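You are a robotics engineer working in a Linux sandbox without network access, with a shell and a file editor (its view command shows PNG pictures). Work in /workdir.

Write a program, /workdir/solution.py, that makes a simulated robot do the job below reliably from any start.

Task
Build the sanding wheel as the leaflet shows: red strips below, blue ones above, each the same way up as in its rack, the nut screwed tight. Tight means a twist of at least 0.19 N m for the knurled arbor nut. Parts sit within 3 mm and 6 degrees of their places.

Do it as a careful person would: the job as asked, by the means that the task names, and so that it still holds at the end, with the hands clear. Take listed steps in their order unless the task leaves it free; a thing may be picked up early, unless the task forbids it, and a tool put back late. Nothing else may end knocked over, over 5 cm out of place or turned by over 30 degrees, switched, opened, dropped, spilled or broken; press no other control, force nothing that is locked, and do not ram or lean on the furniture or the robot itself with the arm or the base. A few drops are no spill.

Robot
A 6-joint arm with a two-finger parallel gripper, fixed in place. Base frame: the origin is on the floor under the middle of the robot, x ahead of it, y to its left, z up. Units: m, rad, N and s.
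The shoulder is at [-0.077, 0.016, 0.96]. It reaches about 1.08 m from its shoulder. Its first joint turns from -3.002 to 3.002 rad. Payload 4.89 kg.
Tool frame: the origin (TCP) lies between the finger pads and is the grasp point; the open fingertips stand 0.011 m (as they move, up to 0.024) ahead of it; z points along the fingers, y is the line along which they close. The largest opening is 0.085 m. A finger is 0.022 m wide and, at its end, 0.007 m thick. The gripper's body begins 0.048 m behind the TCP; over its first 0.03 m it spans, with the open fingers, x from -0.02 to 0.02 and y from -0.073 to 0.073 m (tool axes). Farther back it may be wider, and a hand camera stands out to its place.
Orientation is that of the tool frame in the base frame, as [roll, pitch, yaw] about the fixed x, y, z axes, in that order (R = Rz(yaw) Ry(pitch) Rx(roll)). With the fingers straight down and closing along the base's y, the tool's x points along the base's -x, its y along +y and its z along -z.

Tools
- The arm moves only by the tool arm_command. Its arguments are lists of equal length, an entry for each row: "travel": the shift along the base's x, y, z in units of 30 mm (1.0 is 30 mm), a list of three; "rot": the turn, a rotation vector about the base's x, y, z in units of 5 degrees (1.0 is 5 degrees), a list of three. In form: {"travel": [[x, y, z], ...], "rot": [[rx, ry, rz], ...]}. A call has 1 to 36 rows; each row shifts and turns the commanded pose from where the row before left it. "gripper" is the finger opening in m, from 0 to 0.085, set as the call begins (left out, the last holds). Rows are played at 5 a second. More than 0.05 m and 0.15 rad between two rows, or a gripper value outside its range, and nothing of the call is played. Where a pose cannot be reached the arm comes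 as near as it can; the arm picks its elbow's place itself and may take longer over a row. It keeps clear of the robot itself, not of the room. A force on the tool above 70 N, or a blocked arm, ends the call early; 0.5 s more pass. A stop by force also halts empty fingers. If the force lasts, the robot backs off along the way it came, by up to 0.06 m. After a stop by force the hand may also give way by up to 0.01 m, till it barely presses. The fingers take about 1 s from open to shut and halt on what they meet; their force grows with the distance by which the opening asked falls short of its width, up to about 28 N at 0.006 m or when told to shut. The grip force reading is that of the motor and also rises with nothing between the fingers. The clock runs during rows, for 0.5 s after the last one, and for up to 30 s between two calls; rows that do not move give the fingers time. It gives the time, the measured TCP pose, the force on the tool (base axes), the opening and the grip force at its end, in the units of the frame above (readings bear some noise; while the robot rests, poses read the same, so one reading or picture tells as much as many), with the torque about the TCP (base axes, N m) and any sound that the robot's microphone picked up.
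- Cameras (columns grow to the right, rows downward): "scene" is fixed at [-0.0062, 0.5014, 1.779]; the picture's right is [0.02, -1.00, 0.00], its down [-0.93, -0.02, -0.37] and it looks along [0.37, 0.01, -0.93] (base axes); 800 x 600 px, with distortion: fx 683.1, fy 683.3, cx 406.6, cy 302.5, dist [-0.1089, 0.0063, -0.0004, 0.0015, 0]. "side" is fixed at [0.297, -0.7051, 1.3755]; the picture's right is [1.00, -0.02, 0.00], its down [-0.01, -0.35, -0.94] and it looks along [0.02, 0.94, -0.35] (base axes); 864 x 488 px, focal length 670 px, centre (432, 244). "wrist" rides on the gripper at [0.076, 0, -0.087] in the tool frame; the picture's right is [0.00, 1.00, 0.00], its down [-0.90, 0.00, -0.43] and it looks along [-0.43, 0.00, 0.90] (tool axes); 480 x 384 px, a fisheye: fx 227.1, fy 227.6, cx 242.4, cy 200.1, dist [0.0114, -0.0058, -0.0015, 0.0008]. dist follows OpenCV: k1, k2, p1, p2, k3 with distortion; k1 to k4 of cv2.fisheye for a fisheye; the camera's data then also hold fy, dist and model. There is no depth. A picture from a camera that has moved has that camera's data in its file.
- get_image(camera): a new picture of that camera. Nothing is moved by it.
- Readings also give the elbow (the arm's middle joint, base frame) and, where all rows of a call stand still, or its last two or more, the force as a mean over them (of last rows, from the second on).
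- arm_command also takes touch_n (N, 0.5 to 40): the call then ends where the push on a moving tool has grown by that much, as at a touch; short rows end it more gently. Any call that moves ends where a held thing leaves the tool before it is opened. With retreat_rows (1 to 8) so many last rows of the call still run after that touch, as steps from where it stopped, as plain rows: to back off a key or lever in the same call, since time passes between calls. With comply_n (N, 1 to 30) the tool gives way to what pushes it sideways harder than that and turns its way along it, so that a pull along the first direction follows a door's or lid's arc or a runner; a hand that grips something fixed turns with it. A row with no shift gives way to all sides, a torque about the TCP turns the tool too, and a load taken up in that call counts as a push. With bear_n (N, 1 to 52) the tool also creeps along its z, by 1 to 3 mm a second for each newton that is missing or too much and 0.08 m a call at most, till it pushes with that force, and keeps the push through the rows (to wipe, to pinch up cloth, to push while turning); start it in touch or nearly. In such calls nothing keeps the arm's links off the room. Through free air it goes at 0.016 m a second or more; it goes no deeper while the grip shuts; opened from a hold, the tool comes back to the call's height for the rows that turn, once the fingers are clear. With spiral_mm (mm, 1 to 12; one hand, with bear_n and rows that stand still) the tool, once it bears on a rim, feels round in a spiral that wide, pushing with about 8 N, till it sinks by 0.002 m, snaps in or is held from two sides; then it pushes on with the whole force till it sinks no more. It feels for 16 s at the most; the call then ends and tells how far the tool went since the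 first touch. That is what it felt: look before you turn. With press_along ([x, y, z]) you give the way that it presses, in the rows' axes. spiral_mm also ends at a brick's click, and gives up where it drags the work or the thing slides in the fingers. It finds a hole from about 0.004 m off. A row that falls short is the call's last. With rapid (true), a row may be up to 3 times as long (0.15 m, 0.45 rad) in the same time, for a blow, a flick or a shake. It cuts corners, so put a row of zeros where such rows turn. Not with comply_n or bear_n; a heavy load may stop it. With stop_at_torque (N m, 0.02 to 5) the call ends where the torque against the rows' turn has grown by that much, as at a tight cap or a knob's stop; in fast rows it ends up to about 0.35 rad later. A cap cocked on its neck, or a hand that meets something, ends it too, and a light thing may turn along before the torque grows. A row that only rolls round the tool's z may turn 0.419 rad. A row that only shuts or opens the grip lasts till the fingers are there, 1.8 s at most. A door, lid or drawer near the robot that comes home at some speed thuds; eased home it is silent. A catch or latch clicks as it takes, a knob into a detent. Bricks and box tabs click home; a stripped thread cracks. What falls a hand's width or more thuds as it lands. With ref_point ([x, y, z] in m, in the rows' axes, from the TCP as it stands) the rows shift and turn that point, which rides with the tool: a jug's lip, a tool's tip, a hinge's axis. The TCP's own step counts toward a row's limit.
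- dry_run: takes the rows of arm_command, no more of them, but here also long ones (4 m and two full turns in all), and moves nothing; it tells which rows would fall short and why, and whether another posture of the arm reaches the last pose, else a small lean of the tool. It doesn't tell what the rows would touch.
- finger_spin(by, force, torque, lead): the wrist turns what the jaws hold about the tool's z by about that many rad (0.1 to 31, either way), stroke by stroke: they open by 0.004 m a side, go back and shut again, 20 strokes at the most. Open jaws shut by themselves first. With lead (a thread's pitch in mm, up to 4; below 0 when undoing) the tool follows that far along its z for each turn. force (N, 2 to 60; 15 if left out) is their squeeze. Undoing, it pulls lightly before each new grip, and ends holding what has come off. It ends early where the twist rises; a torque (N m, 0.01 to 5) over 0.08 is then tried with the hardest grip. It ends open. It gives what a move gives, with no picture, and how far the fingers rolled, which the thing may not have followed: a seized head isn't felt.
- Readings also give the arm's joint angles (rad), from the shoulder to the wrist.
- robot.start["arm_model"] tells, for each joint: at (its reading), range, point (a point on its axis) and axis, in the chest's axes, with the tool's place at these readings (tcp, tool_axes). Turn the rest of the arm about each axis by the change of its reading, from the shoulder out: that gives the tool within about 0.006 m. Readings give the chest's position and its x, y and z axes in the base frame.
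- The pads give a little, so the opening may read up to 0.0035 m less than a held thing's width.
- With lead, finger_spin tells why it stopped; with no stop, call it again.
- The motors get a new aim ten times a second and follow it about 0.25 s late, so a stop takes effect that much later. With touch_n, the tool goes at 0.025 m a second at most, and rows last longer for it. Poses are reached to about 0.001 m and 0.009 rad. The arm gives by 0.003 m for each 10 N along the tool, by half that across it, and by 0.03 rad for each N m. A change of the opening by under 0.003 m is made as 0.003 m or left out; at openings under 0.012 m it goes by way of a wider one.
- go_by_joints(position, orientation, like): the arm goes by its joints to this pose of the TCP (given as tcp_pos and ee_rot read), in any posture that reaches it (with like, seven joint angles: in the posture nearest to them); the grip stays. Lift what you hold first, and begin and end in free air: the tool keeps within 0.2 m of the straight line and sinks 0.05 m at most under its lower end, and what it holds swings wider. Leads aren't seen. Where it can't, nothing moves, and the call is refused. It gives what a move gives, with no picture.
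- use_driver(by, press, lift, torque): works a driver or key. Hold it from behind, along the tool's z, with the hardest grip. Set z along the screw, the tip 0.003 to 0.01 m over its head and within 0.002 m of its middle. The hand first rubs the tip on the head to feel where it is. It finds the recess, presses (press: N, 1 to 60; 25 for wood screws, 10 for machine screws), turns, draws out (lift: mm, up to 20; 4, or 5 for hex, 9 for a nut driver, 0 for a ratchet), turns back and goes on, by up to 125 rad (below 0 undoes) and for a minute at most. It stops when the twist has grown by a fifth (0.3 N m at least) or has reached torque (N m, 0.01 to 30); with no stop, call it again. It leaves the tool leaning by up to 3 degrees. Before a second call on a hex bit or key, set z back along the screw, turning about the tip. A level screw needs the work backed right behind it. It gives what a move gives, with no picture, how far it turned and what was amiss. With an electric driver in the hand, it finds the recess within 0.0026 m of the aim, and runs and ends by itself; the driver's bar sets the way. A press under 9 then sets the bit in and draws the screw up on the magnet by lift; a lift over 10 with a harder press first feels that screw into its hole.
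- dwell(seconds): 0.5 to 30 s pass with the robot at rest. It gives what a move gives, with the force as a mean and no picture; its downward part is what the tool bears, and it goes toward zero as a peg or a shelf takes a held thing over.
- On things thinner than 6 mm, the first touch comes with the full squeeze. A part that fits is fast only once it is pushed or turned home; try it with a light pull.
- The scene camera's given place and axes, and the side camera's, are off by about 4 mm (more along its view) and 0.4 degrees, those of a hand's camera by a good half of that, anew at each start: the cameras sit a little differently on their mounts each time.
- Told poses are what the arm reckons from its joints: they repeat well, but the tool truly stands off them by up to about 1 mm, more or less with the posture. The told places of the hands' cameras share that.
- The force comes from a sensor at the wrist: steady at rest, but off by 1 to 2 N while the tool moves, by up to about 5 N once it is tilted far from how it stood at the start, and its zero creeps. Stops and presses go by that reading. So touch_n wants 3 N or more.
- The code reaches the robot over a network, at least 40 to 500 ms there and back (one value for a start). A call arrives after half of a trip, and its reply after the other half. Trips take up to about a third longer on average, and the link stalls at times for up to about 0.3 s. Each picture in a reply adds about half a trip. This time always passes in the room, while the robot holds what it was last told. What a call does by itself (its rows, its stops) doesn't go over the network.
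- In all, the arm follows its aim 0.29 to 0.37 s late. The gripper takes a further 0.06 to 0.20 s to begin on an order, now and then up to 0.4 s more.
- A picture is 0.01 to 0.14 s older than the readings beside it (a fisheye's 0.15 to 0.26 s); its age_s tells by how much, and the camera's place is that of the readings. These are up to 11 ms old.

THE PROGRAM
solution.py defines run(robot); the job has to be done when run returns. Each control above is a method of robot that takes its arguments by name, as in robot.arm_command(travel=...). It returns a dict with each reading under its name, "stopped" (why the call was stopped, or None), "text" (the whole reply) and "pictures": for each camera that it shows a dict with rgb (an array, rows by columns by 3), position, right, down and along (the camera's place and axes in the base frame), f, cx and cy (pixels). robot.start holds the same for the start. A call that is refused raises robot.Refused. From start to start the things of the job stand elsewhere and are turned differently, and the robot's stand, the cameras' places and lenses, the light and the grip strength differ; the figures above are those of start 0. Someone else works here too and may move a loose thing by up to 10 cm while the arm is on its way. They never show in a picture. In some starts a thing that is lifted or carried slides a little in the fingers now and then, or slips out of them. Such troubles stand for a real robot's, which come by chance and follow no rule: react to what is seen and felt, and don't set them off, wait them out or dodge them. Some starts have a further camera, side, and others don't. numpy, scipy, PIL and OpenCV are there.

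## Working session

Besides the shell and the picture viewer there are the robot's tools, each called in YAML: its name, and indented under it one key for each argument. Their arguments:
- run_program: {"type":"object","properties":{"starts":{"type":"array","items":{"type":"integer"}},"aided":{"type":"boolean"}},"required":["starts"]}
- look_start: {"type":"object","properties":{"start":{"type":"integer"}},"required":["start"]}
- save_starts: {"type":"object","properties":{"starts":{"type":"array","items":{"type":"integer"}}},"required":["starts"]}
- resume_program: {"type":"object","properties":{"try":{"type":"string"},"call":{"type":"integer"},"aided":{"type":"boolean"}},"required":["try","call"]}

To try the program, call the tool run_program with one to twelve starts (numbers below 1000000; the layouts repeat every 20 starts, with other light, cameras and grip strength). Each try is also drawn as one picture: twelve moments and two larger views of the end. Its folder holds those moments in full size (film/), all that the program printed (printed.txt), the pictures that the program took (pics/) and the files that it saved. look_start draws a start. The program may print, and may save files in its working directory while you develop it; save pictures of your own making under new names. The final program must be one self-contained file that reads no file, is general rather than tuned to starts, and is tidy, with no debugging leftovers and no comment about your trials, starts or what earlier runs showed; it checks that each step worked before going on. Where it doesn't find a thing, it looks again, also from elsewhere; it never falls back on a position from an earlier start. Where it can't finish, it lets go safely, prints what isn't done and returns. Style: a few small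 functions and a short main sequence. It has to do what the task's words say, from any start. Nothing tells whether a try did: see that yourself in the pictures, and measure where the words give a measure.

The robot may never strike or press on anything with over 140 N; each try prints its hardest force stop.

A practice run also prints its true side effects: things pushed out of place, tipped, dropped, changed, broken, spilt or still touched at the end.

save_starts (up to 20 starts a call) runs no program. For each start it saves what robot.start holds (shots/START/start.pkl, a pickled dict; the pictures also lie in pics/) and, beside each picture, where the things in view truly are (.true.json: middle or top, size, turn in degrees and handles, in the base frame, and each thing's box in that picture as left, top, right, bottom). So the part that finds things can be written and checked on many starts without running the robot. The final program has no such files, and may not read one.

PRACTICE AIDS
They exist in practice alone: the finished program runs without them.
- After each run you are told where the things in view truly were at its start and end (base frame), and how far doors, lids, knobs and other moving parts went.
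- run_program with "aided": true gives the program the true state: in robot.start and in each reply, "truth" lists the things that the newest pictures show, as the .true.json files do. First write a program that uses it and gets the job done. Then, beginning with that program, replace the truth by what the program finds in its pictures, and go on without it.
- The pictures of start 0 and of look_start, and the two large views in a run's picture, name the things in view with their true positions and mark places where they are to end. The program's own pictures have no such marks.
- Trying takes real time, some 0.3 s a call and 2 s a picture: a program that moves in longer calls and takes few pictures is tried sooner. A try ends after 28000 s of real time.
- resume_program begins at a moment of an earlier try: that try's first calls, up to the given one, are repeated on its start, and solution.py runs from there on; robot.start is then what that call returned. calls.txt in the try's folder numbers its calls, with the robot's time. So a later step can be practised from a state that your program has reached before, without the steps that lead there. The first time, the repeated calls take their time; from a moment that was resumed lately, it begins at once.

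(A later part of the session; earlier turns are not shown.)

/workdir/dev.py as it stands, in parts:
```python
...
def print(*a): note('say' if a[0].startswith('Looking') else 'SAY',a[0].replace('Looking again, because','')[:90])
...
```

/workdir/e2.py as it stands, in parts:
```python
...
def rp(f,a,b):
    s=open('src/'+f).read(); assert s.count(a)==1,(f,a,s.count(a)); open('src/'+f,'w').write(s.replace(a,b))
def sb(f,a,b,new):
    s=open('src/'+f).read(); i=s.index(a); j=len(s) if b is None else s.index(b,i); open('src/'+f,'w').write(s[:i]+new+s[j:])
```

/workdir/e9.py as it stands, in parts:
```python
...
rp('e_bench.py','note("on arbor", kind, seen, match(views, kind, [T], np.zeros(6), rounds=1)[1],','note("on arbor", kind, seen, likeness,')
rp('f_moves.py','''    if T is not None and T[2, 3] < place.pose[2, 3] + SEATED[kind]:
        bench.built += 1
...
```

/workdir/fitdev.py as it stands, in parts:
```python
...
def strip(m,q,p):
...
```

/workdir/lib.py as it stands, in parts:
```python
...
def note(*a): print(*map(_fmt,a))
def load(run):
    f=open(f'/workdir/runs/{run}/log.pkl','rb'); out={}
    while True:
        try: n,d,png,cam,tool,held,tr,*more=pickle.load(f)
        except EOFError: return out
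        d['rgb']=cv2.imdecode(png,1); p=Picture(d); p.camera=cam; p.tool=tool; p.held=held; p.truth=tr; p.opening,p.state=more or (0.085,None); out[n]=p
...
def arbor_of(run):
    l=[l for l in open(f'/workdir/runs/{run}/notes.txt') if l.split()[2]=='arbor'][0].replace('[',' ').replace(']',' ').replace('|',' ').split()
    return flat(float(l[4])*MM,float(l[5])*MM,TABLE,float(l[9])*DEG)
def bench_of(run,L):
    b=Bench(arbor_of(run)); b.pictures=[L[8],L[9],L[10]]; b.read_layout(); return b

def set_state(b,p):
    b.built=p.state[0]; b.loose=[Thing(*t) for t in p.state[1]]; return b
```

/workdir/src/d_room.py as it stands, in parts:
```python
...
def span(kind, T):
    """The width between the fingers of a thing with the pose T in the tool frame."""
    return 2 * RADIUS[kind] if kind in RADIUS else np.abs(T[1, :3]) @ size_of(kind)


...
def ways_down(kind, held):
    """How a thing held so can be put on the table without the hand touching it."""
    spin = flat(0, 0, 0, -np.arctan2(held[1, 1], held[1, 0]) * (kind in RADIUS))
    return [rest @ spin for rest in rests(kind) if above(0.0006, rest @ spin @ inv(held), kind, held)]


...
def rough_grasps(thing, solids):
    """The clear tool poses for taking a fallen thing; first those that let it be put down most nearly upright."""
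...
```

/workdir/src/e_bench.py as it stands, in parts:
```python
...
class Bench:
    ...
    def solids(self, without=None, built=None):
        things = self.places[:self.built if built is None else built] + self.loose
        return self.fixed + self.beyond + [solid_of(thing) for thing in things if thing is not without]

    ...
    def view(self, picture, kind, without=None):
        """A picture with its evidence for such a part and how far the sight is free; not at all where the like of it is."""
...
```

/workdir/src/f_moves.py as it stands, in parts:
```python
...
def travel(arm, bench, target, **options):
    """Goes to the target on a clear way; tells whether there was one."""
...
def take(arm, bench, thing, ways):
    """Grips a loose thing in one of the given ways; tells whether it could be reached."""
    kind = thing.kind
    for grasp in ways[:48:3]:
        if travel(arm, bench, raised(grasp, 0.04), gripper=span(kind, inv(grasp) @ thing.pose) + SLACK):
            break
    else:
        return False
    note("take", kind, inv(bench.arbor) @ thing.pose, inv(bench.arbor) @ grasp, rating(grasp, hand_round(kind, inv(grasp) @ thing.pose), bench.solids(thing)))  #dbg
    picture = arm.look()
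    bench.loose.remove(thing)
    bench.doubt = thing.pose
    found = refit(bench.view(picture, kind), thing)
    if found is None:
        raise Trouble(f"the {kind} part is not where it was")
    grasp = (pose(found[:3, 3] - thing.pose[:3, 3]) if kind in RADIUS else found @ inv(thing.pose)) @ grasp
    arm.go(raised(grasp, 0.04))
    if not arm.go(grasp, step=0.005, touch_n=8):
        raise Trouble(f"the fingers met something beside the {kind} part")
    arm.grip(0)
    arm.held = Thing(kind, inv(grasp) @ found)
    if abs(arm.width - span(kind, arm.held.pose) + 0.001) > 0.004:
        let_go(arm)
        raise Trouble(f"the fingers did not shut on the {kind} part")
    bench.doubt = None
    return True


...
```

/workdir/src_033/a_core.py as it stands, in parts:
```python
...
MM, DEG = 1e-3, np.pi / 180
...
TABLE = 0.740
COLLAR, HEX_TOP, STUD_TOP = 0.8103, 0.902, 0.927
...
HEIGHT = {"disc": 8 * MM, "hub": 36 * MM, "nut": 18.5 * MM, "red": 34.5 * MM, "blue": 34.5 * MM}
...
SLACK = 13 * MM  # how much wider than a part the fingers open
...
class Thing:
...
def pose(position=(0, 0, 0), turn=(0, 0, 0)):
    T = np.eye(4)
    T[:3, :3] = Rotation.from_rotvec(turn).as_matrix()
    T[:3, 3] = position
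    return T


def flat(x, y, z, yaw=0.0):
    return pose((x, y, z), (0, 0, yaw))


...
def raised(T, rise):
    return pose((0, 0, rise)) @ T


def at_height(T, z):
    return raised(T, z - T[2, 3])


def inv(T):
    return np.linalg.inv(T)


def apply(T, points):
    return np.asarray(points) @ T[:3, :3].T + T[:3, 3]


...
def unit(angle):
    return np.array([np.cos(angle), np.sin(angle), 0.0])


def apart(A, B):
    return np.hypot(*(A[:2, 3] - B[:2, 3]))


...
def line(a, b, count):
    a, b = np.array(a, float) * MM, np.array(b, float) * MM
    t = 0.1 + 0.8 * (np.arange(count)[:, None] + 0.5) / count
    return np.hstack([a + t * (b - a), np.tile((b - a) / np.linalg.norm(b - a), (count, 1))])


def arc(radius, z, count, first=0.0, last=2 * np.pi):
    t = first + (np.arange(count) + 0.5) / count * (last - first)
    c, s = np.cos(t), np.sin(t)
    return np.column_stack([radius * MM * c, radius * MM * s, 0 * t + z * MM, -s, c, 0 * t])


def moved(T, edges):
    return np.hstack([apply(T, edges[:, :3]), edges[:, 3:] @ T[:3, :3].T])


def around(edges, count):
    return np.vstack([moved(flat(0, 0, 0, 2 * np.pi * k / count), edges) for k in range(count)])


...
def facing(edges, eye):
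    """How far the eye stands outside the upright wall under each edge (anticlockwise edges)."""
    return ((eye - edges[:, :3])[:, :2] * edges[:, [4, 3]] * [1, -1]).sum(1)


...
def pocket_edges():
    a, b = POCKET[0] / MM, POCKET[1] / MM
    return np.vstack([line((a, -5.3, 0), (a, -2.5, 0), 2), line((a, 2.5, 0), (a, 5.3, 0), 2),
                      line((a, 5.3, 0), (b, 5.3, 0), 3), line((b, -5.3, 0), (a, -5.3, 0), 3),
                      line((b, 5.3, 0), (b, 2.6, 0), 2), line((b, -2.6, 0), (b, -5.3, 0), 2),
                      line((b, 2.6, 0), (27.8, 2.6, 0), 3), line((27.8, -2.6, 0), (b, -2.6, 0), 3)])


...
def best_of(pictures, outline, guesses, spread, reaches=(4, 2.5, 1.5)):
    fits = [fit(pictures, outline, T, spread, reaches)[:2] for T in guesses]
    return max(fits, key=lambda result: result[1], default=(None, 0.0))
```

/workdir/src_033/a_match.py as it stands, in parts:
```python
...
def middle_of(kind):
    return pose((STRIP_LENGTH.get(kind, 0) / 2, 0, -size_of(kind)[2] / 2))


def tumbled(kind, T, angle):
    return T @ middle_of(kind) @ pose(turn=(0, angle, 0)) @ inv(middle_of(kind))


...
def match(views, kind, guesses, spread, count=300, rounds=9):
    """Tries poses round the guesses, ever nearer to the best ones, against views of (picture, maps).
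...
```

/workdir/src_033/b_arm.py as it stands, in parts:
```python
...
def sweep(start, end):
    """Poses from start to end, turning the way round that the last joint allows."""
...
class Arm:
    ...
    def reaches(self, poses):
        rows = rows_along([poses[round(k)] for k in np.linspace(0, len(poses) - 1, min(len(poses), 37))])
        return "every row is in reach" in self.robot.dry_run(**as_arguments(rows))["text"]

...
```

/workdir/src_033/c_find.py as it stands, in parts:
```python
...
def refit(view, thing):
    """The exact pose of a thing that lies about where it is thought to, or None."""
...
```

View /workdir/v/a.png

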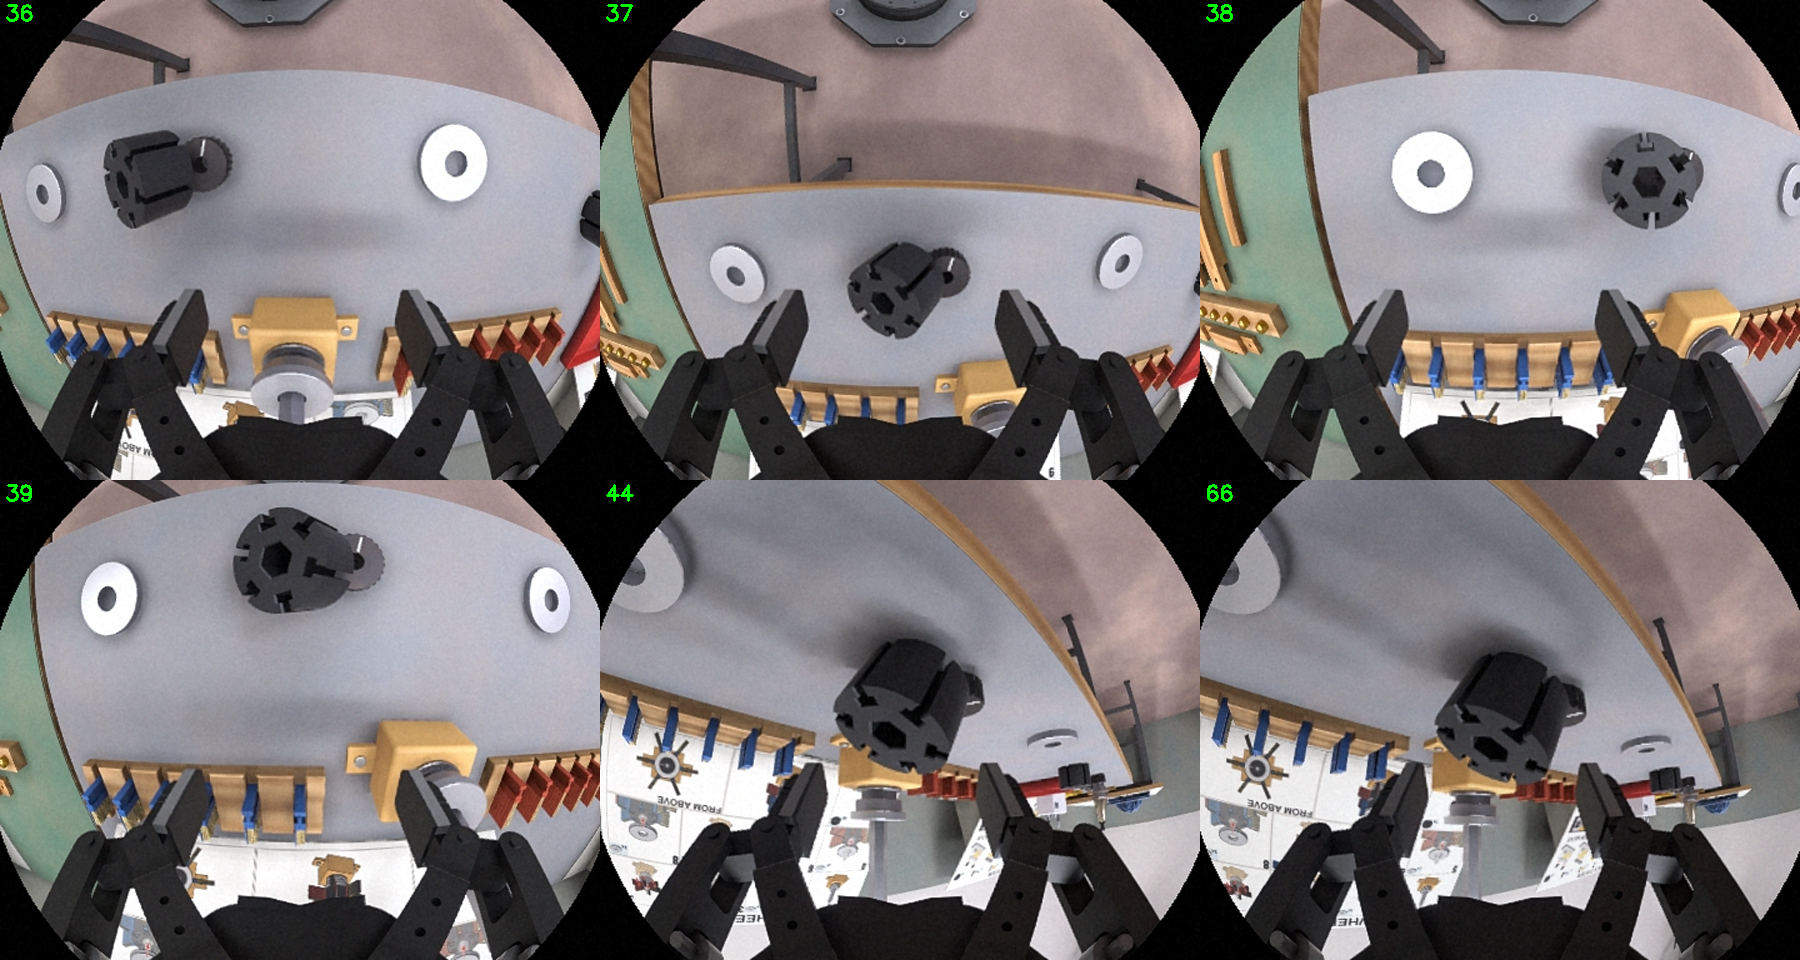

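```bash
cd /workdir && grep -l "lies hub" runs/0[23]*/notes.txt | while read f; do echo $f; grep "lies hub" $f | cut -c1-120; done 2>/dev/null | tail -80
cat > t70.py <<'E'
exec(open('/workdir/lib.py').read())
run='034_start115'; L=load(run); b=bench_of(run,L)
def hub_outline(eye):
    flip = tumbled("hub", np.eye(4), np.pi * (eye[2] < -0.018))
    eye = apply(flip, eye)
    rim = around(arc(27.85, 0, 10, 0.16, np.pi / 3 - 0.16), 6)
    bore = around(line((9.1, -4.5, 0), (9.1, 4.5, 0), 4), 6)
    e=np.vstack([rim[facing(rim, eye) < 5 * MM], around(pocket_edges(), 6), bore])
    return [("log", moved(flip, e))]
for ns,pt in (((36,37,38,39),(88,-140,15)),((58,59,60,61),(88,-134,5)),((80,81,82,83),(82,-98,15)),((94,95,96,97),(82,-98,15))):
    set_state(b,L[ns[-1]]); pics=[L[n] for n in ns]; views=[b.view(p,'hub') for p in pics]
    for t in pics[0].truth:
        if 'hub' in str(t): print({k:v for k,v in t.items() if k!='box'})
    point=apply(b.arbor,np.array(pt)*MM)
    t0=time.time()
    res=[]
    for tilt,cnt in ((0,1),(18,6),(36,10),(54,12),(72,12),(90,8)):
        for k in range(cnt):
            G=pose((*point[:2],TABLE+0.026),tilt*DEG*unit(k*2*np.pi/cnt/(1+(tilt==90))))@inv(middle_of('hub'))
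            T,share,score=match(views,'hub',[G],(9,9,6,0,0,0),count=100,rounds=6)
            F,seen=best_of(pics,hub_outline,[T@flat(0,0,0,y*DEG) for y in (0,20,40)],(5,5,5,8,8,10),(7,4,2.5,1.5))
            res.append((seen,tilt,k,score,F))
    print(time.time()-t0)
    for r in sorted(res,key=lambda r:-r[0])[:7]: note(*r, r[-1][2,2])
E
python3 t70.py
```

```text
  373 p59 lies hub 0.311 [307.0 390.0 772.1 | 79.6 -8.2 11.7]
  397 p63 lies hub -0.100 [223.2 333.6 777.4 | 74.1 35.5 70.2]
  422 p67 lies hub -0.420 [489.4 402.1 776.0 | -0.0 0.0 27.3]
  500 p79 lies hub -0.025 [360.6 155.7 776.1 | 90.0 0.0 -153.3]
  509 p80 lies hub 0.712 [804.8 350.4 910.4 | -47.3 9.6 0.9]
  586 p92 lies hub -0.018 [372.9 154.1 781.7 | -63.2 54.8 -83.3]
  610 p96 lies hub -0.029 [257.5 250.0 769.6 | -84.7 6.2 174.8]
  634 p100 lies hub 0.254 [319.5 392.2 768.0 | 90.0 0.0 36.9]
  658 p104 lies hub -0.084 [394.1 122.8 777.2 | -75.8 13.5 -129.5]
  684 p108 lies hub -0.411 [488.1 402.9 776.0 | 0.0 0.0 95.9]
  762 p120 lies hub -0.021 [349.5 147.4 775.1 | -82.0 27.4 -156.1]
  785 p124 lies hub -0.053 [394.0 136.0 773.1 | 75.3 -46.8 95.2]
  808 p128 lies hub 0.325 [308.6 391.6 769.1 | 85.2 -9.8 15.3]
  831 p132 lies hub -0.097 [185.5 335.7 776.3 | -68.5 -46.0 56.5]
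  856 p136 lies hub -0.313 [492.3 402.2 776.0 | 0.0 0.0 142.0]
  932 p148 lies hub 0.023 [375.3 120.7 769.5 | -86.6 -7.8 -154.0]
  956 p152 lies hub -0.120 [251.1 254.8 767.9 | -89.9 2.6 175.7]
  979 p156 lies hub 0.284 [307.1 389.0 774.9 | 73.8 -11.3 13.1]
 1003 p160 lies hub -0.467 [485.5 403.4 776.0 | -0.0 0.0 50.3]
 1079 p172 lies hub -0.110 [363.6 161.9 775.9 | 79.1 11.9 -156.6]
 1103 p176 lies hub 0.321 [307.4 389.1 775.4 | 73.3 -11.4 13.6]
 1125 p180 lies hub -0.141 [346.1 191.6 770.5 | 84.4 21.7 -104.5]
 1147 p184 lies hub 0.040 [414.0 102.2 770.7 | 90.0 0.0 -159.7]
 1171 p188 lies hub -0.500 [483.8 396.3 776.1 | 0.0 0.0 -171.0]
runs/026_start29/notes.txt
   83 p18 lies hub 0.909 [247.7 508.9 776.0 | -0.0 0.0 102.7]
runs/028_start31/notes.txt
  559 p82 lies hub 0.955 [502.0 179.4 768.0 | -90.0 0.0 67.9]
runs/028_start38/notes.txt
   76 p18 lies hub 0.925 [449.9 70.6 776.0 | 0.0 0.0 -165.5]
  203 p39 lies hub 0.973 [450.0 71.3 776.0 | 0.0 0.0 -120.7]
runs/029_start38/notes.txt
   76 p18 lies hub 0.934 [449.7 71.0 776.0 | 0.0 0.0 -91.4]
  150 p31 lies hub 0.970 [450.0 70.9 776.0 | 0.0 0.0 -90.6]
  252 p48 lies hub 0.838 [610.5 73.5 848.4 | 90.0 0.0 -22.5]
  272 p52 lies hub 0.937 [450.1 70.3 776.0 | 0.0 0.0 163.1]
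  358 p65 lies hub 0.984 [449.9 71.1 776.0 | 0.0 0.0 -150.8]
  411 p77 lies hub 0.987 [463.6 151.8 768.0 | -90.0 0.0 134.7]
  427 p81 lies hub 0.914 [449.9 70.6 776.0 | 0.0 0.0 163.5]
  494 p93 lies hub 0.977 [449.8 70.7 776.0 | 0.0 0.0 163.7]
  501 p94 lies hub 0.857 [806.9 -193.9 872.6 | -127.4 -14.1 138.4]
  568 p106 lies hub 0.909 [449.6 70.3 740.0 | 180.0 0.0 164.9]
  576 p107 lies hub 0.871 [824.4 -191.8 878.3 | -90.0 0.0 -131.1]
  644 p119 lies hub 0.970 [450.4 71.1 776.0 | 0.0 0.0 -92.0]
  651 p120 lies hub 0.854 [829.4 -167.3 878.6 | 90.0 0.0 123.3]
  706 p132 lies hub 0.964 [450.2 70.7 776.0 | 0.0 0.0 134.2]
  714 p133 lies hub 0.909 [813.0 -168.6 911.2 | 54.4 20.3 118.6]
runs/029_start53/notes.txt
  171 p29 lies hub 0.882 [657.2 463.5 848.8 | 90.0 0.0 -19.7]
  263 p43 lies hub 0.971 [665.8 450.5 861.5 | 90.0 0.0 13.5]
  357 p56 lies hub 0.952 [673.6 466.8 828.7 | 90.0 0.0 -11.7]
  407 p65 lies hub 0.870 [673.2 474.4 845.1 | -100.5 -7.1 -118.1]
  460 p74 lies hub 0.949 [673.0 476.7 847.2 | -96.1 1.0 -111.4]
  512 p83 lies hub 0.939 [658.0 462.7 850.8 | 90.0 0.0 -26.3]
  654 p102 lies hub 0.847 [606.9 456.0 880.5 | -90.0 -0.0 83.8]
  746 p115 lies hub 0.950 [659.7 464.7 853.4 | 90.0 0.0 -23.5]
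 1041 p149 lies hub 0.835 [682.6 521.0 841.7 | 90.0 0.0 165.2]
 1086 p157 lies hub 0.867 [659.9 505.2 875.4 | 114.4 -22.4 -124.3]
 1139 p166 lies hub 0.833 [639.1 458.7 899.6 | 90.0 0.0 67.2]
 1188 p175 lies hub 0.763 [667.8 463.7 881.8 | -90.0 0.0 -177.4]
 1256 p184 lies hub 0.804 [678.0 473.4 882.0 | -90.0 0.0 -175.3]
 1304 p193 lies hub 0.720 [646.6 496.3 864.0 | -90.0 0.0 77.2]
 1348 p201 lies hub 0.448 [366.1 794.5 825.3 | -108.3 13.8 -177.8]
runs/030_start58/notes.txt
   77 p18 lies hub 0.827 [451.5 70.8 776.0 | 0.0 0.0 -62.5]
  378 p62 lies hub 0.777 [427.3 68.8 768.0 | -90.0 0.0 79.2]
  496 p79 lies hub 0.745 [469.6 63.1 768.0 | -90.0 -0.0 -102.6]
  802 p119 lies hub 0.889 [470.6 174.5 768.0 | 90.0 0.0 -179.7]
  892 p132 lies hub 0.913 [466.6 71.9 768.0 | 90.0 0.0 -111.5]
runs/030_start73/notes.txt
  594 p89 lies hub 0.985 [407.2 350.1 768.0 | -90.0 -0.0 -122.9]
runs/032_start109/notes.txt
   83 p18 lies hub 0.816 [251.1 492.5 768.0 | -90.0 0.0 -169.5]
runs/032_start118/notes.txt
   78 p18 lies hub 0.823 [449.8 72.2 776.0 | 0.0 0.0 -2.0]
runs/034_start115/notes.txt
  205 p39 lies hub 0.969 [416.4 427.2 768.0 | 90.0 0.0 177.7]
  332 p61 lies hub 0.966 [416.6 428.4 768.0 | 90.0 0.0 -179.6]
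  458 p83 lies hub 1 [438.3 448.3 778.3 | 0.0 0.0 -0.6]
  526 p97 lies hub 1 [438.0 448.4 778.9 | 0.0 0.0 -1.3]
{'name': 'slotted hub', 'centre': [0.138, 0.717, 0.758], 'size': [0.056, 0.056, 0.036], 'yaw': 84.0, 'tilt': 0, 'foot_top_z': [0.74, 0.776]}
{'name': 'slotted hub', 'centre': [0.414, 0.41, 0.769], 'size': [0.056, 0.056, 0.036], 'yaw': 57.0, 'tilt': 29, 'foot_top_z': [0.738, 0.801]}
9.944862127304077
0.679 36 2 0.307 [421.9 403.4 785.0 | 20.3 22.2 2.1] 0.868
0.678 36 1 0.313 [421.9 403.4 785.0 | 20.4 22.1 2.0] 0.868
0.675 18 1 0.316 [421.9 403.4 785.0 | 20.3 22.2 2.0] 0.868
0.387 18 0 0.300 [420.5 405.0 784.0 | 15.6 14.1 1.6] 0.934
0.313 54 2 0.299 [424.7 401.4 789.7 | 32.9 40.6 12.9] 0.638
0.296 90 6 0.284 [425.3 426.9 766.9 | -83.7 71.1 -36.4] 0.036
0.295 54 1 0.302 [423.1 398.3 782.9 | 53.7 -5.3 39.9] 0.589
{'name': 'slotted hub', 'centre': [0.138, 0.717, 0.758], 'size': [0.056, 0.056, 0.036], 'yaw': 84.0, 'tilt': 0, 'foot_top_z': [0.74, 0.776]}
{'name': 'slotted hub', 'centre': [0.415, 0.414, 0.769], 'size': [0.056, 0.056, 0.036], 'yaw': 58.0, 'tilt': 28, 'foot_top_z': [0.739, 0.799]}
10.170708656311035
0.668 36 2 0.348 [422.8 408.6 784.7 | 17.6 22.5 1.9] 0.881
0.665 18 1 0.353 [422.8 408.6 784.7 | 17.6 22.5 1.9] 0.881
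0.664 36 1 0.356 [422.8 408.5 784.7 | 17.7 22.4 2.0] 0.881
0.315 18 2 0.350 [421.8 411.9 784.1 | 3.2 18.9 -0.3] 0.945
0.314 90 6 0.315 [420.1 436.6 767.0 | 106.4 87.8 157.8] -0.011
0.278 0 0 0.340 [420.7 411.0 783.9 | 9.0 12.0 0.7] 0.966
0.269 90 7 0.317 [424.2 424.6 773.9 | -86.1 14.2 -27.8] 0.066
{'name': 'slotted hub', 'centre': [0.138, 0.717, 0.758], 'size': [0.056, 0.056, 0.036], 'yaw': 84.0, 'tilt': 0, 'foot_top_z': [0.74, 0.776]}
{'name': 'slotted hub', 'centre': [0.433, 0.448, 0.767], 'size': [0.056, 0.056, 0.036], 'yaw': 61.0, 'tilt': 20, 'foot_top_z': [0.736, 0.797]}
9.592835187911987
0.723 18 1 0.235 [439.7 448.8 783.3 | -2.9 20.5 -1.0] 0.936
0.720 18 2 0.243 [439.7 448.8 783.3 | -3.0 20.5 -0.9] 0.935
0.715 36 3 0.249 [439.7 448.8 783.3 | -3.0 20.5 -1.0] 0.935
0.577 0 0 0.231 [439.2 448.6 782.6 | -1.3 18.0 -0.2] 0.951
0.395 18 3 0.235 [438.1 449.7 782.4 | -8.3 12.4 -3.6] 0.966
0.288 72 7 0.222 [425.2 461.0 772.5 | -72.9 13.5 33.4] 0.286
0.286 72 0 0.230 [429.2 426.0 774.9 | 78.8 -36.6 8.6] 0.156
{'name': 'slotted hub', 'centre': [0.138, 0.717, 0.758], 'size': [0.056, 0.056, 0.036], 'yaw': 84.0, 'tilt': 0, 'foot_top_z': [0.74, 0.776]}
{'name': 'slotted hub', 'centre': [0.433, 0.448, 0.767], 'size': [0.056, 0.056, 0.036], 'yaw': 61.0, 'tilt': 20, 'foot_top_z': [0.736, 0.797]}
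10.145392656326294
0.712 18 1 0.234 [439.6 448.7 783.6 | -2.8 20.5 -0.9] 0.936
0.711 36 3 0.246 [439.6 448.7 783.6 | -2.9 20.5 -1.0] 0.936
0.709 18 2 0.240 [439.6 448.7 783.6 | -2.9 20.5 -0.9] 0.936
0.559 0 0 0.230 [439.0 448.6 782.7 | -1.5 17.4 -0.3] 0.954
0.322 36 2 0.229 [441.4 445.9 784.8 | 8.1 28.8 5.2] 0.867
0.299 54 3 0.223 [446.0 447.5 781.2 | 0.6 62.5 -0.2] 0.461
0.299 54 4 0.228 [444.2 450.8 782.7 | -32.2 42.7 -10.4] 0.622
```

```bash
cd /workdir && cat > t71.py <<'E'
exec(open('/workdir/lib.py').read())
def hub_outline(eye):
    flip = tumbled("hub", np.eye(4), np.pi * (eye[2] < -0.018))
    eye = apply(flip, eye)
    rim = around(arc(27.85, 0, 10, 0.16, np.pi / 3 - 0.16), 6)
    bore = around(line((9.1, -4.5, 0), (9.1, 4.5, 0), 4), 6)
    e=np.vstack([rim[facing(rim, eye) < 5 * MM], around(pocket_edges(), 6), bore])
    return [("log", moved(flip, e))]
import sys
cases=[('028_start31',82),('029_start38',77),('030_start58',62),('030_start58',79),('030_start58',119),('030_start58',132),('030_start73',89),('032_start109',18),('032_start118',18),('026_start29',18),('029_start38',48),('029_start53',29),('029_start53',56)]
for run,n in cases[int(sys.argv[1])::2]:
    L=load(run); b=bench_of(run,L)
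    l=[l for l in open(f'runs/{run}/notes.txt') if f' p{n} lies hub' in l][0]; print(run,l.strip())
    v=l.replace('[',' ').replace(']',' ').replace('|',' ').split()[5:]; T0=pose(np.array(v[:3],float)*MM); T0[:3,:3]=Rotation.from_euler('xyz',np.array(v[3:],float),degrees=True).as_matrix()
    point=Thing('hub',T0).middle
    pics=[L[k] for k in range(n-3,n+1) if apart(L[k].camera,T0)<0.2 and L[k].camera[2,3]<1.15]
    if L[n].state: set_state(b,L[n])
    views=[b.view(p,'hub') for p in pics]
    for t in pics[0].truth or []:
        if 'hub' in str(t) and np.linalg.norm(t['centre']-point)<0.08: print('   truth',t['centre'],t['yaw'],t.get('tilt'))
    res=[]
    for tilt,cnt in ((0,1),(18,6),(36,10),(54,12),(72,12),(90,8)):
        for k in range(cnt):
            G=pose(point,tilt*DEG*unit(k*2*np.pi/cnt/(1+(tilt==90))))@inv(middle_of('hub'))
            T,share,score=match(views,'hub',[G],(9,9,6,0,0,0),count=100,rounds=6)
            F,seen=best_of(pics,hub_outline,[T@flat(0,0,0,y*DEG) for y in (0,20,40)],(5,5,5,8,8,10),(7,4,2.5,1.5))
            res.append((seen,tilt,k,score,F))
    for r in sorted(res,key=lambda r:-r[0])[:3]: note('  ',len(pics),*r[:3], Thing('hub',r[-1]).middle/MM, np.arccos(r[-1][2,2])/DEG)
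E
python3 t71.py 0 > o0.txt 2>&1 & python3 t71.py 1 > o1.txt 2>&1; wait; cat o0.txt o1.txt
```

```text
028_start31 559 p82 lies hub 0.955 [502.0 179.4 768.0 | -90.0 0.0 67.9]
   truth [0.519, 0.172, 0.768] -113.0 90
   3 0.631 90 3 [518.59, 172.4, 766.96] 88.706
   3 0.451 90 4 [517.16, 168.48, 762.73] 87.762
   3 0.447 72 11 [511.75, 167.2, 773.32] 71.807
030_start58 378 p62 lies hub 0.777 [427.3 68.8 768.0 | -90.0 0.0 79.2]
   truth [0.451, 0.071, 0.758] 44.0 0
   4 0.573 18 2 [451.31, 70.99, 757.78] 1.614
   4 0.564 18 3 [451.33, 71.0, 757.75] 1.446
   4 0.557 0 0 [451.34, 71.01, 757.73] 1.455
030_start58 802 p119 lies hub 0.889 [470.6 174.5 768.0 | 90.0 0.0 -179.7]
   truth [0.47, 0.159, 0.768] 15.0 90
   4 0.441 90 1 [470.12, 158.55, 768.23] 89.346
   4 0.388 90 0 [469.53, 159.41, 769.4] 87.274
   4 0.272 72 10 [468.19, 150.66, 783.78] 75.484
030_start73 594 p89 lies hub 0.985 [407.2 350.1 768.0 | -90.0 -0.0 -122.9]
   truth [0.392, 0.359, 0.768] -122.0 90
   4 0.468 90 3 [391.92, 360.42, 767.95] 89.576
   4 0.438 90 2 [391.38, 360.43, 769.2] 88.730
   4 0.291 90 7 [390.54, 361.79, 759.88] 93.290
032_start118 78 p18 lies hub 0.823 [449.8 72.2 776.0 | 0.0 0.0 -2.0]
   truth [0.451, 0.071, 0.758] 44.0 0
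   4 0.468 0 0 [449.68, 72.55, 758.1] 2.324
   4 0.461 18 2 [449.66, 72.46, 758.06] 3.006
   4 0.458 18 1 [449.57, 72.6, 758.18] 3.678
029_start38 252 p48 lies hub 0.838 [610.5 73.5 848.4 | 90.0 0.0 -22.5]
   truth [0.62, 0.09, 0.836] 32.0 0
   4 0.466 0 0 [619.01, 90.35, 835.29] 0.765
   4 0.458 18 3 [618.79, 89.71, 835.47] 2.830
   4 0.454 18 2 [618.68, 89.76, 835.58] 2.789
029_start53 357 p56 lies hub 0.952 [673.6 466.8 828.7 | 90.0 0.0 -11.7]
   1 1.000 72 8 [667.47, 483.66, 853.57] 86.086
   1 1.000 90 2 [666.2, 482.69, 850.41] 94.042
   1 0.949 54 8 [669.09, 485.07, 854.16] 85.848
029_start38 411 p77 lies hub 0.987 [463.6 151.8 768.0 | -90.0 0.0 134.7]
   truth [0.477, 0.164, 0.768] 135.0 90
   4 0.598 90 6 [475.98, 163.85, 768.18] 89.183
   4 0.284 72 2 [474.71, 157.79, 781.69] 68.875
   4 0.271 54 1 [473.73, 159.48, 769.05] 57.604
030_start58 496 p79 lies hub 0.745 [469.6 63.1 768.0 | -90.0 -0.0 -102.6]
   truth [0.451, 0.071, 0.758] 44.0 0
   4 0.569 18 1 [451.41, 70.98, 757.89] 1.570
   4 0.565 18 2 [451.4, 70.93, 757.96] 1.567
   4 0.562 18 3 [451.41, 70.96, 757.93] 1.330
030_start58 892 p132 lies hub 0.913 [466.6 71.9 768.0 | 90.0 0.0 -111.5]
   truth [0.482, 0.066, 0.768] -111.0 90
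   4 0.450 90 3 [483.03, 65.54, 768.07] 89.453
   4 0.273 72 9 [480.3, 63.59, 777.7] 81.607
   4 0.270 72 2 [483.14, 65.8, 771.02] 83.508
032_start109 83 p18 lies hub 0.816 [251.1 492.5 768.0 | -90.0 0.0 -169.5]
   truth [0.246, 0.509, 0.758] 104.0 0
   4 0.560 0 0 [244.53, 509.42, 757.76] 1.145
   4 0.553 18 2 [244.47, 509.34, 757.86] 1.723
   4 0.241 90 5 [244.17, 511.38, 761.3] 87.884
026_start29 83 p18 lies hub 0.909 [247.7 508.9 776.0 | -0.0 0.0 102.7]
   truth [0.246, 0.509, 0.758] 104.0 0
   4 0.654 0 0 [246.81, 510.06, 757.85] 1.146
   4 0.624 18 2 [246.76, 509.96, 757.85] 1.461
   4 0.558 18 3 [246.74, 509.74, 758.09] 2.496
029_start53 171 p29 lies hub 0.882 [657.2 463.5 848.8 | 90.0 0.0 -19.7]
   1 0.932 72 8 [658.42, 470.25, 867.18] 84.644
   1 0.915 90 2 [657.61, 469.05, 870.63] 95.360
   1 0.847 72 7 [659.51, 470.22, 875.04] 84.763
```

```bash
cd /workdir && cat e2.py && cat > e70.py <<'E'
exec(open('/workdir/e2.py').read())
rp('a_core.py','''    """The hub's x axis runs through a slot and a flat of its bore."""
    rim = around(arc(27.85, 0, 10, 0.16, np.pi / 3 - 0.16), 6)
    bore = around(line((9.1, -4.5, 0), (9.1, 4.5, 0), 4), 6)
    return [("log", np.vstack([rim[facing(rim, eye) < 5 * MM], around(pocket_edges(), 6), bore]))]
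''','''    """The face that is turned to the eye; the hub's x axis runs through a slot and a flat of its bore."""
    face = tumbled("hub", np.eye(4), np.pi * (eye[2] < -HEIGHT["hub"] / 2))
    rim = moved(face, around(arc(27.85, 0, 10, 0.16, np.pi / 3 - 0.16), 6))
    inner = moved(face, around(np.vstack([pocket_edges(), line((9.1, -4.5, 0), (9.1, 4.5, 0), 4)]), 6))
    return [("log", np.vstack([rim[face[2, 2] * facing(rim, eye) < 5 * MM], inner]))]
''')
rp('a_match.py','''def how_it_lies(views, kind, point):''','''def hub_by_face(views, point):
    """The pose of a hub and how much of its face is seen; its silhouette hardly tells how it leans."""
    leans = [tilt * DEG * unit(way * DEG) for tilt, step in ((0, 360), (18, 60), (36, 36), (54, 30), (72, 30), (90, 24))
             for way in range(0, 360, step)]
    poses = [match(views, "hub", [pose(point, lean) @ inv(middle_of("hub"))], (9, 9, 6, 0, 0, 0), 100, 6)[0] for lean in leans]
    guesses = [T @ flat(0, 0, 0, yaw * DEG) for T in poses for yaw in (0, 20, 40)]
    return best_of([picture for picture, _ in views], hub_outline, guesses, (5, 5, 5, 8, 8, 10), (7, 4, 2.5, 1.5))


def how_it_lies(views, kind, point):''')
sb('a_match.py','    if kind == "hub":\n        guesses = [flat(*upright','    elif kind == "disc" and share > 0:','''    if kind == "hub" and share > 0:
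        face, seen = hub_by_face(views, Thing(kind, T).middle)
        note("hub face", seen, face)  #dbg
        T = face if seen > 0.35 else T
''')
E
python3 e70.py; sed -n '/^def how_it_lies/,$p' src/a_match.py
```

```text
exec(open('/workdir/ed.py').read())
def rp(f,a,b):
    s=open('src/'+f).read(); assert s.count(a)==1,(f,a,s.count(a)); open('src/'+f,'w').write(s.replace(a,b))
def sb(f,a,b,new):
    s=open('src/'+f).read(); i=s.index(a); j=len(s) if b is None else s.index(b,i); open('src/'+f,'w').write(s[:i]+new+s[j:])
def how_it_lies(views, kind, point):
    """The thing that lies near the point in any way, or None; to lie level is the likelier."""
    fits, yaws, pictures = [], np.arange(0, 360, 30) * DEG, [picture for picture, _ in views]
    for rest in rests(kind):
        for odds, z, spread in ((1.14, TABLE, (10, 10, 0, 0, 0, 15)), (1.07, point[2] - 0.01, (9, 9, 9, 0, 0, 15)),
                                (1, point[2] - 0.01, (9, 9, 9, 20, 20, 15))):
            T, share, score = match(views, kind, [flat(*point[:2], max(z, TABLE), yaw) @ rest for yaw in yaws], spread)
            fits.append((odds * score, share, T))
    _, share, T = max(fits, key=lambda entry: entry[0])
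    note("fits", T, [round(1e3 * f[0]) for f in fits])  #dbg
    if kind == "hub" and share > 0:
        face, seen = hub_by_face(views, Thing(kind, T).middle)
        note("hub face", seen, face)  #dbg
        T = face if seen > 0.35 else T
    elif kind == "disc" and share > 0:
        note("disc share", share)  #dbg
        T, share, _ = fit(pictures, disc_outline, settled(kind, T).pose, (3, 3, 3, 6, 6, 0))
    elif kind not in REVERSIBLE:
        telltale, step = (white_mark, 180) if kind == "nut" else (neck_shade, 90)
        fits = [match(views, kind, [tumbled(kind, T, a * DEG)], (1, 1, 0, 0, 0, 1), rounds=4) for a in range(0, 360, step)]
        note("necks", [(round(1e3 * f[2]), round(float(np.mean([telltale(p, f[0]) for p in pictures])), 2)) for f in fits])  #dbg
        T, share, _ = max(fits, key=lambda entry: entry[2] * (1 + np.mean([telltale(p, entry[0]) for p in pictures])))
    note("lies", kind, share, T)  #dbg
    return settled(kind, T) if share > 0.4 else None
```

```bash
cd /workdir && cat > t72.py <<'E'
exec(open('/workdir/lib.py').read())
run='034_start115'; L=load(run); b=bench_of(run,L)
for ns,pt,nx in (((36,37,38,39),(88,-140,15),44),((58,59,60,61),(88,-134,5),66),((80,81,82,83),(82,-98,15),84)):
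    set_state(b,L[ns[-1]]); pics=[L[n] for n in ns]; views=[b.view(p,'hub') for p in pics]
    t0=time.time(); th=how_it_lies(views,'hub',apply(b.arbor,np.array(pt)*MM)); print(time.time()-t0, th.middle)
    set_state(b,L[nx]); b.loose=[t for t in b.loose if not (t.kind=='hub' and apart(t.pose,th.pose)<0.05)]
    refit(b.view(L[nx],'hub'),th)
    g=rough_grasps(th,b.solids()); print(len(g)); note(g[0], [r for r in ways_down('hub',inv(g[0])@th.pose)][0])
E
python3 t72.py; cat mkres.py; grep -n "get_image" runs/034_start115/calls.txt | sed -n 15,18p; sed -n 60,72p runs/034_start115/calls.txt
```

```text
fits [416.4 427.2 768.0 | 90.0 0.0 177.5] [334, 333, 336, 334, 328, 334, 339, 323, 334, 339, 324, 326]
hub face 0.677 [421.9 403.4 785.0 | 20.3 22.2 2.1]
lies hub 0.969 [421.9 403.4 785.0 | 20.3 22.2 2.1]
13.159471273422241 [0.41529437 0.4094628  0.76939235]
refit hub 0.899 [-2.0 -9.3 2.6 | 0.6 -0.5 -1.5]
3565
[418.1 406.8 776.5 | -174.7 14.9 -31.9] [0.0 0.0 36.0 | 0.0 0.0 120.0]
fits [417.1 428.9 768.0 | 90.0 0.0 178.2] [377, 373, 375, 374, 373, 372, 382, 362, 362, 381, 363, 373]
hub face 0.667 [422.8 408.6 784.7 | 17.6 22.5 1.9]
lies hub 0.968 [422.8 408.6 784.7 | 17.6 22.5 1.9]
13.504969596862793 [0.41607003 0.41377808 0.76880678]
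refit hub 0.958 [-0.1 -3.2 0.9 | -1.0 0.8 2.4]
3613
[419.1 411.4 775.9 | 177.0 -15.0 148.5] [0.0 0.0 36.0 | 0.0 0.0 -60.0]
fits [435.5 448.9 776.0 | 0.0 0.0 -119.1] [264, 255, 255, 262, 254, 256, 262, 247, 252, 260, 245, 247]
hub face 0.731 [439.7 448.8 783.3 | -3.0 20.5 -1.0]
lies hub 0.995 [439.7 448.8 783.3 | -3.0 20.5 -1.0]
11.85706114768982 [0.43339007 0.44793232 0.76644902]
refit hub 0.991 [1.4 -0.4 0.5 | -2.6 -0.2 6.8]
3304
[437.2 448.3 773.6 | -177.1 -15.0 179.3] [0.0 0.0 36.0 | 0.0 0.0 -90.0]
# usage: mkres.py RUN n  -> solution.py that goes on from the state at picture n of RUN
import sys,base64
exec(open('/workdir/lib.py').read())
run_=sys.argv[1]; L=load(run_); p=L[int(sys.argv[2])]; C=camera_pose(p.data); b=set_state(bench_of(run_,L),p)
S=dict(mount=inv(p.tool)@C,correction=inv(C)@p.camera,arbor=b.arbor,places=[(t.kind,t.pose) for t in b.places],built=b.built,loose=p.state[1],fixed=b.fixed,beyond=b.beyond,table=b.table,held=p.held)
def plain(v):
    if isinstance(v,np.ndarray): return ('A',v.tolist())
    if isinstance(v,(list,tuple)): return [plain(x) for x in v]
    return v
head=f'''
_S={ {k:plain(v) for k,v in S.items()} }
def _un(v): return np.array(v[1]) if isinstance(v,tuple) else [_un(x) for x in v] if isinstance(v,list) else v
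def run(robot):
    S={{k:_un(v) for k,v in _S.items()}}
    arm=Arm.__new__(Arm); arm.robot,arm.reply=robot,robot.start
    arm.bias=np.zeros(3); arm.mount,arm.correction,arm.held=S['mount'],S['correction'],S['held'] and Thing(*S['held'])
    b=Bench(S['arbor']); b.places=[Thing(*t) for t in S['places']]; b.loose=[Thing(*t) for t in S['loose']]
    b.built,b.fixed,b.beyond,b.table=S['built'],S['fixed'],S['beyond'],S['table']
    try:
        arm.play([],rest=1); build(arm,b); inspect(arm,b); print('The wheel is built')
    except Trouble as t: print('Not done '+str(t))
    stand_clear(arm,b)
'''
src=''.join(open(f).read() for f in sorted(glob.glob('/workdir/src/[a-z]_*.py')))
open('solution.py','w').write(src+open('dev.py').read()+head)
50:50 87.9 s get_image
54:54 94.1 s get_image
62:62 105.6 s get_image
66:66 109.5 s get_image
60 100.4 s arm_command
61 105.5 s arm_command
62 105.6 s get_image
63 105.8 s dry_run
64 106.7 s arm_command
65 109.4 s arm_command
66 109.5 s get_image
67 109.7 s dry_run
68 110.6 s arm_command
69 114.1 s arm_command
70 114.2 s get_image
71 114.6 s dry_run
72 115.5 s arm_command
```

```bash
cd /workdir && cat > e71.py <<'E'
exec(open('/workdir/e2.py').read())
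rp('c_find.py','''        T, seen, _ = match([view], kind, [T], (2, 2, 0, 0, 0, 2))
''','''        T, seen, _ = match([view], kind, [T], (2, 2, 0, 0, 0, 2))
        if kind == "hub":
            T = best_of(view[:1], hub_outline, [thing.pose, T], (3, 3, 1, 1, 1, 3))[0]
''')
E
python3 e71.py; python3 t72.py | grep refit; ./build.sh; grep -n "no way" runs/034_start108/notes.txt | head; sed -n '/STEP 8/,/STEP 9/p' runs/034_start108/notes.txt | cut -c1-200 | head -60
```

```text
refit hub 0.899 [0.4 -0.4 -0.0 | -0.6 0.0 0.4]
refit hub 0.958 [0.0 -0.8 0.8 | -0.9 0.1 0.6]
refit hub 0.991 [-0.1 -0.3 0.3 | 0.1 -0.6 -0.5]
1467 solution.py
13:   60 p12 no way [-2.2 4.2 222.8 | 180.0 -35.0 -72.8]
105:  377 p50 no way [-247.8 -34.9 63.6 | 180.0 -35.0 -74.8]
106:  377 p50 no way [-246.8 -34.7 63.6 | 180.0 -35.0 -86.8]
111:  393 p52 no way [-0.3 5.3 223.1 | -180.0 -35.0 -98.8]
112:  393 p52 no way [-3.9 3.5 223.1 | 180.0 -35.0 -53.8]
113:  393 p52 no way [3.5 3.9 223.1 | -180.0 -35.0 -143.8]
114:  393 p52 no way [1.1 5.1 223.1 | 180.0 -35.0 -113.8]
115:  393 p52 no way [-2.9 4.4 223.1 | -180.0 -35.0 -68.8]
116:  393 p52 no way [-1.6 5.0 223.1 | -180.0 -35.0 -83.8]
117:  393 p52 no way [-5.3 -0.3 223.1 | 180.0 -35.0 -8.8]
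  377 p50 STEP 8 disc
  377 p50 no way [-247.8 -34.9 63.6 | 180.0 -35.0 -74.8]
  377 p50 no way [-246.8 -34.7 63.6 | 180.0 -35.0 -86.8]
  385 p50 take disc [-246.5 -39.7 8.0 | 0.0 0.0 0.0] [-245.7 -34.8 23.6 | 180.0 -35.0 -98.8] 0.012
  385 p51 refit disc 0.989 [0.4 -0.2 0.0 | 0.0 0.0 0.0]
  392 p52 held disc 0.911 [1.0 -0.4 -0.5 | -0.0 0.0 -0.0]
  393 p52 rooms [4, 4, 4, 3, 3, 3, 3, 3, 3, 3, 3, 3, 3, 3, 3, 3, 3, 3, 3, 3, 3, 3, 2, -1000]
  393 p52 no way [-0.3 5.3 223.1 | -180.0 -35.0 -98.8]
  393 p52 no way [-3.9 3.5 223.1 | 180.0 -35.0 -53.8]
  393 p52 no way [3.5 3.9 223.1 | -180.0 -35.0 -143.8]
  393 p52 no way [1.1 5.1 223.1 | 180.0 -35.0 -113.8]
  393 p52 no way [-2.9 4.4 223.1 | -180.0 -35.0 -68.8]
  393 p52 no way [-1.6 5.0 223.1 | -180.0 -35.0 -83.8]
  393 p52 no way [-5.3 -0.3 223.1 | 180.0 -35.0 -8.8]
  393 p52 no way [2.4 4.7 223.1 | -180.0 -35.0 -128.8]
  393 p52 no way [4.4 2.9 223.1 | 180.0 -35.0 -158.8]
  393 p52 no way [5.3 0.3 223.1 | 180.0 -35.0 171.2]
  393 p52 no way [-5.1 1.1 223.1 | 180.0 -35.0 -23.8]
  393 p52 no way [-4.7 2.4 223.1 | 180.0 -35.0 -38.8]
  393 p52 no way [5.0 1.6 223.1 | -180.0 -35.0 -173.8]
  393 p52 no way [-3.5 -3.9 223.1 | 180.0 -35.0 36.2]
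  393 p52 no way [5.1 -1.1 223.1 | 180.0 -35.0 156.2]
  393 p52 no way [-5.0 -1.6 223.1 | 180.0 -35.0 6.2]
  393 p52 no way [-4.4 -2.9 223.1 | 180.0 -35.0 21.2]
  393 p52 no way [3.9 -3.5 223.1 | 180.0 -35.0 126.2]
  393 p52 no way [4.7 -2.4 223.1 | 180.0 -35.0 141.2]
  393 p52 no way [2.9 -4.4 223.1 | 180.0 -35.0 111.2]
  393 p52 no way [-2.4 -4.7 223.1 | 180.0 -35.0 51.2]
  393 p52 no way [-1.1 -5.1 223.1 | 180.0 -35.0 66.2]
  393 p52 no way [1.6 -5.0 223.1 | 180.0 -35.0 96.2]
  393 p52 say  there is no way to the disc part's place.
  452 p52 put disc [-300.0 -70.0 8.0 | 0.0 0.0 -21.2] True
  454 p52   reply stopped in row 8: the force on the tool changed by as much as was asked; the commanded pos [] F [0.4, 0.2, -0.5] w 0.054
  454 p52 lower disc [0.0 0.9 0.8 | -0.1 0.1 -0.0]
  473 p55 ring disc 1.890 [258.1 -137.3 8.0 | 0.0 0.0 0.0]
  473 p55 ring disc 1.883 [-300.8 -68.6 8.0 | 0.0 0.0 0.0]
  473 p55 ring nut 1.847 [166.8 -149.4 18.5 | 0.0 0.0 0.0]
  473 p55 ring hub 1.680 [-223.7 -134.9 36.0 | 0.0 0.0 0.0]
  473 p55 still in 0.524
  473 p55 still in 0.524
  473 p55 still in 0.384
  473 p55 still in 0.525
  473 p55 still in 0.550
  473 p55 still in 0.460
  473 p55 STEP 8 disc
  482 p55 take disc [258.1 -137.3 8.0 | 0.0 0.0 0.0] [260.5 -133.0 23.6 | 180.0 -35.0 -118.8] 0.012
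  482 p56 refit disc 1.000 [0.2 0.3 0.0 | 0.0 0.0 0.0]
  488 p57 held disc 0.911 [0.9 -0.5 -0.5 | 0.0 0.0 -0.0]
  490 p57 rooms [4, 4, 4, 3, 3, 3, 3, 3, 3, 3, 3, 3, 3, 3, 3, 3, 3, 3, 3, 3, 3, 3, 2, -1000]
  490 p57 no way [-2.4 4.4 223.1 | 180.0 -35.0 -73.8]
  497 p58 held disc 0.889 [-0.0 0.0 -0.9 | -0.0 0.0 -0.0]
  502 p58 lower disc [-0.1 -0.0 -1.4 | -0.1 0.0 -0.1]
  506 p59 on arbor disc 1.038 0.968 [-0.0 -0.1 -1.2 | 0.0 0.0 0.0]
  506 p59 STEP 9 hub
```

```bash
cd /workdir && cat > e72.py <<'E'
exec(open('/workdir/e2.py').read())
rp('f_moves.py','''    """Grips a loose thing in one of the given ways; tells whether it could be reached."""
    kind = thing.kind
    for grasp in ways[:48:3]:
        if travel(arm, bench, raised(grasp, 0.04), gripper=span(kind, inv(grasp) @ thing.pose) + SLACK):
            break
''','''    """Grips a loose thing in one of the ways, by choice one that lets the arm rise; tells whether it was reached."""
    kind = thing.kind
    for choosy, grasp in itertools.product((True, False), ways[:48:3]):
        if choosy and not arm.reaches(sweep(arm.tool, at_height(grasp, STUD_TOP + 0.06))):
            continue
        if travel(arm, bench, raised(grasp, 0.04), gripper=span(kind, inv(grasp) @ thing.pose) + SLACK):
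            break
''')
E
python3 e72.py; ./build.sh; cp -r src src_035
```

```text
1469 solution.py
```

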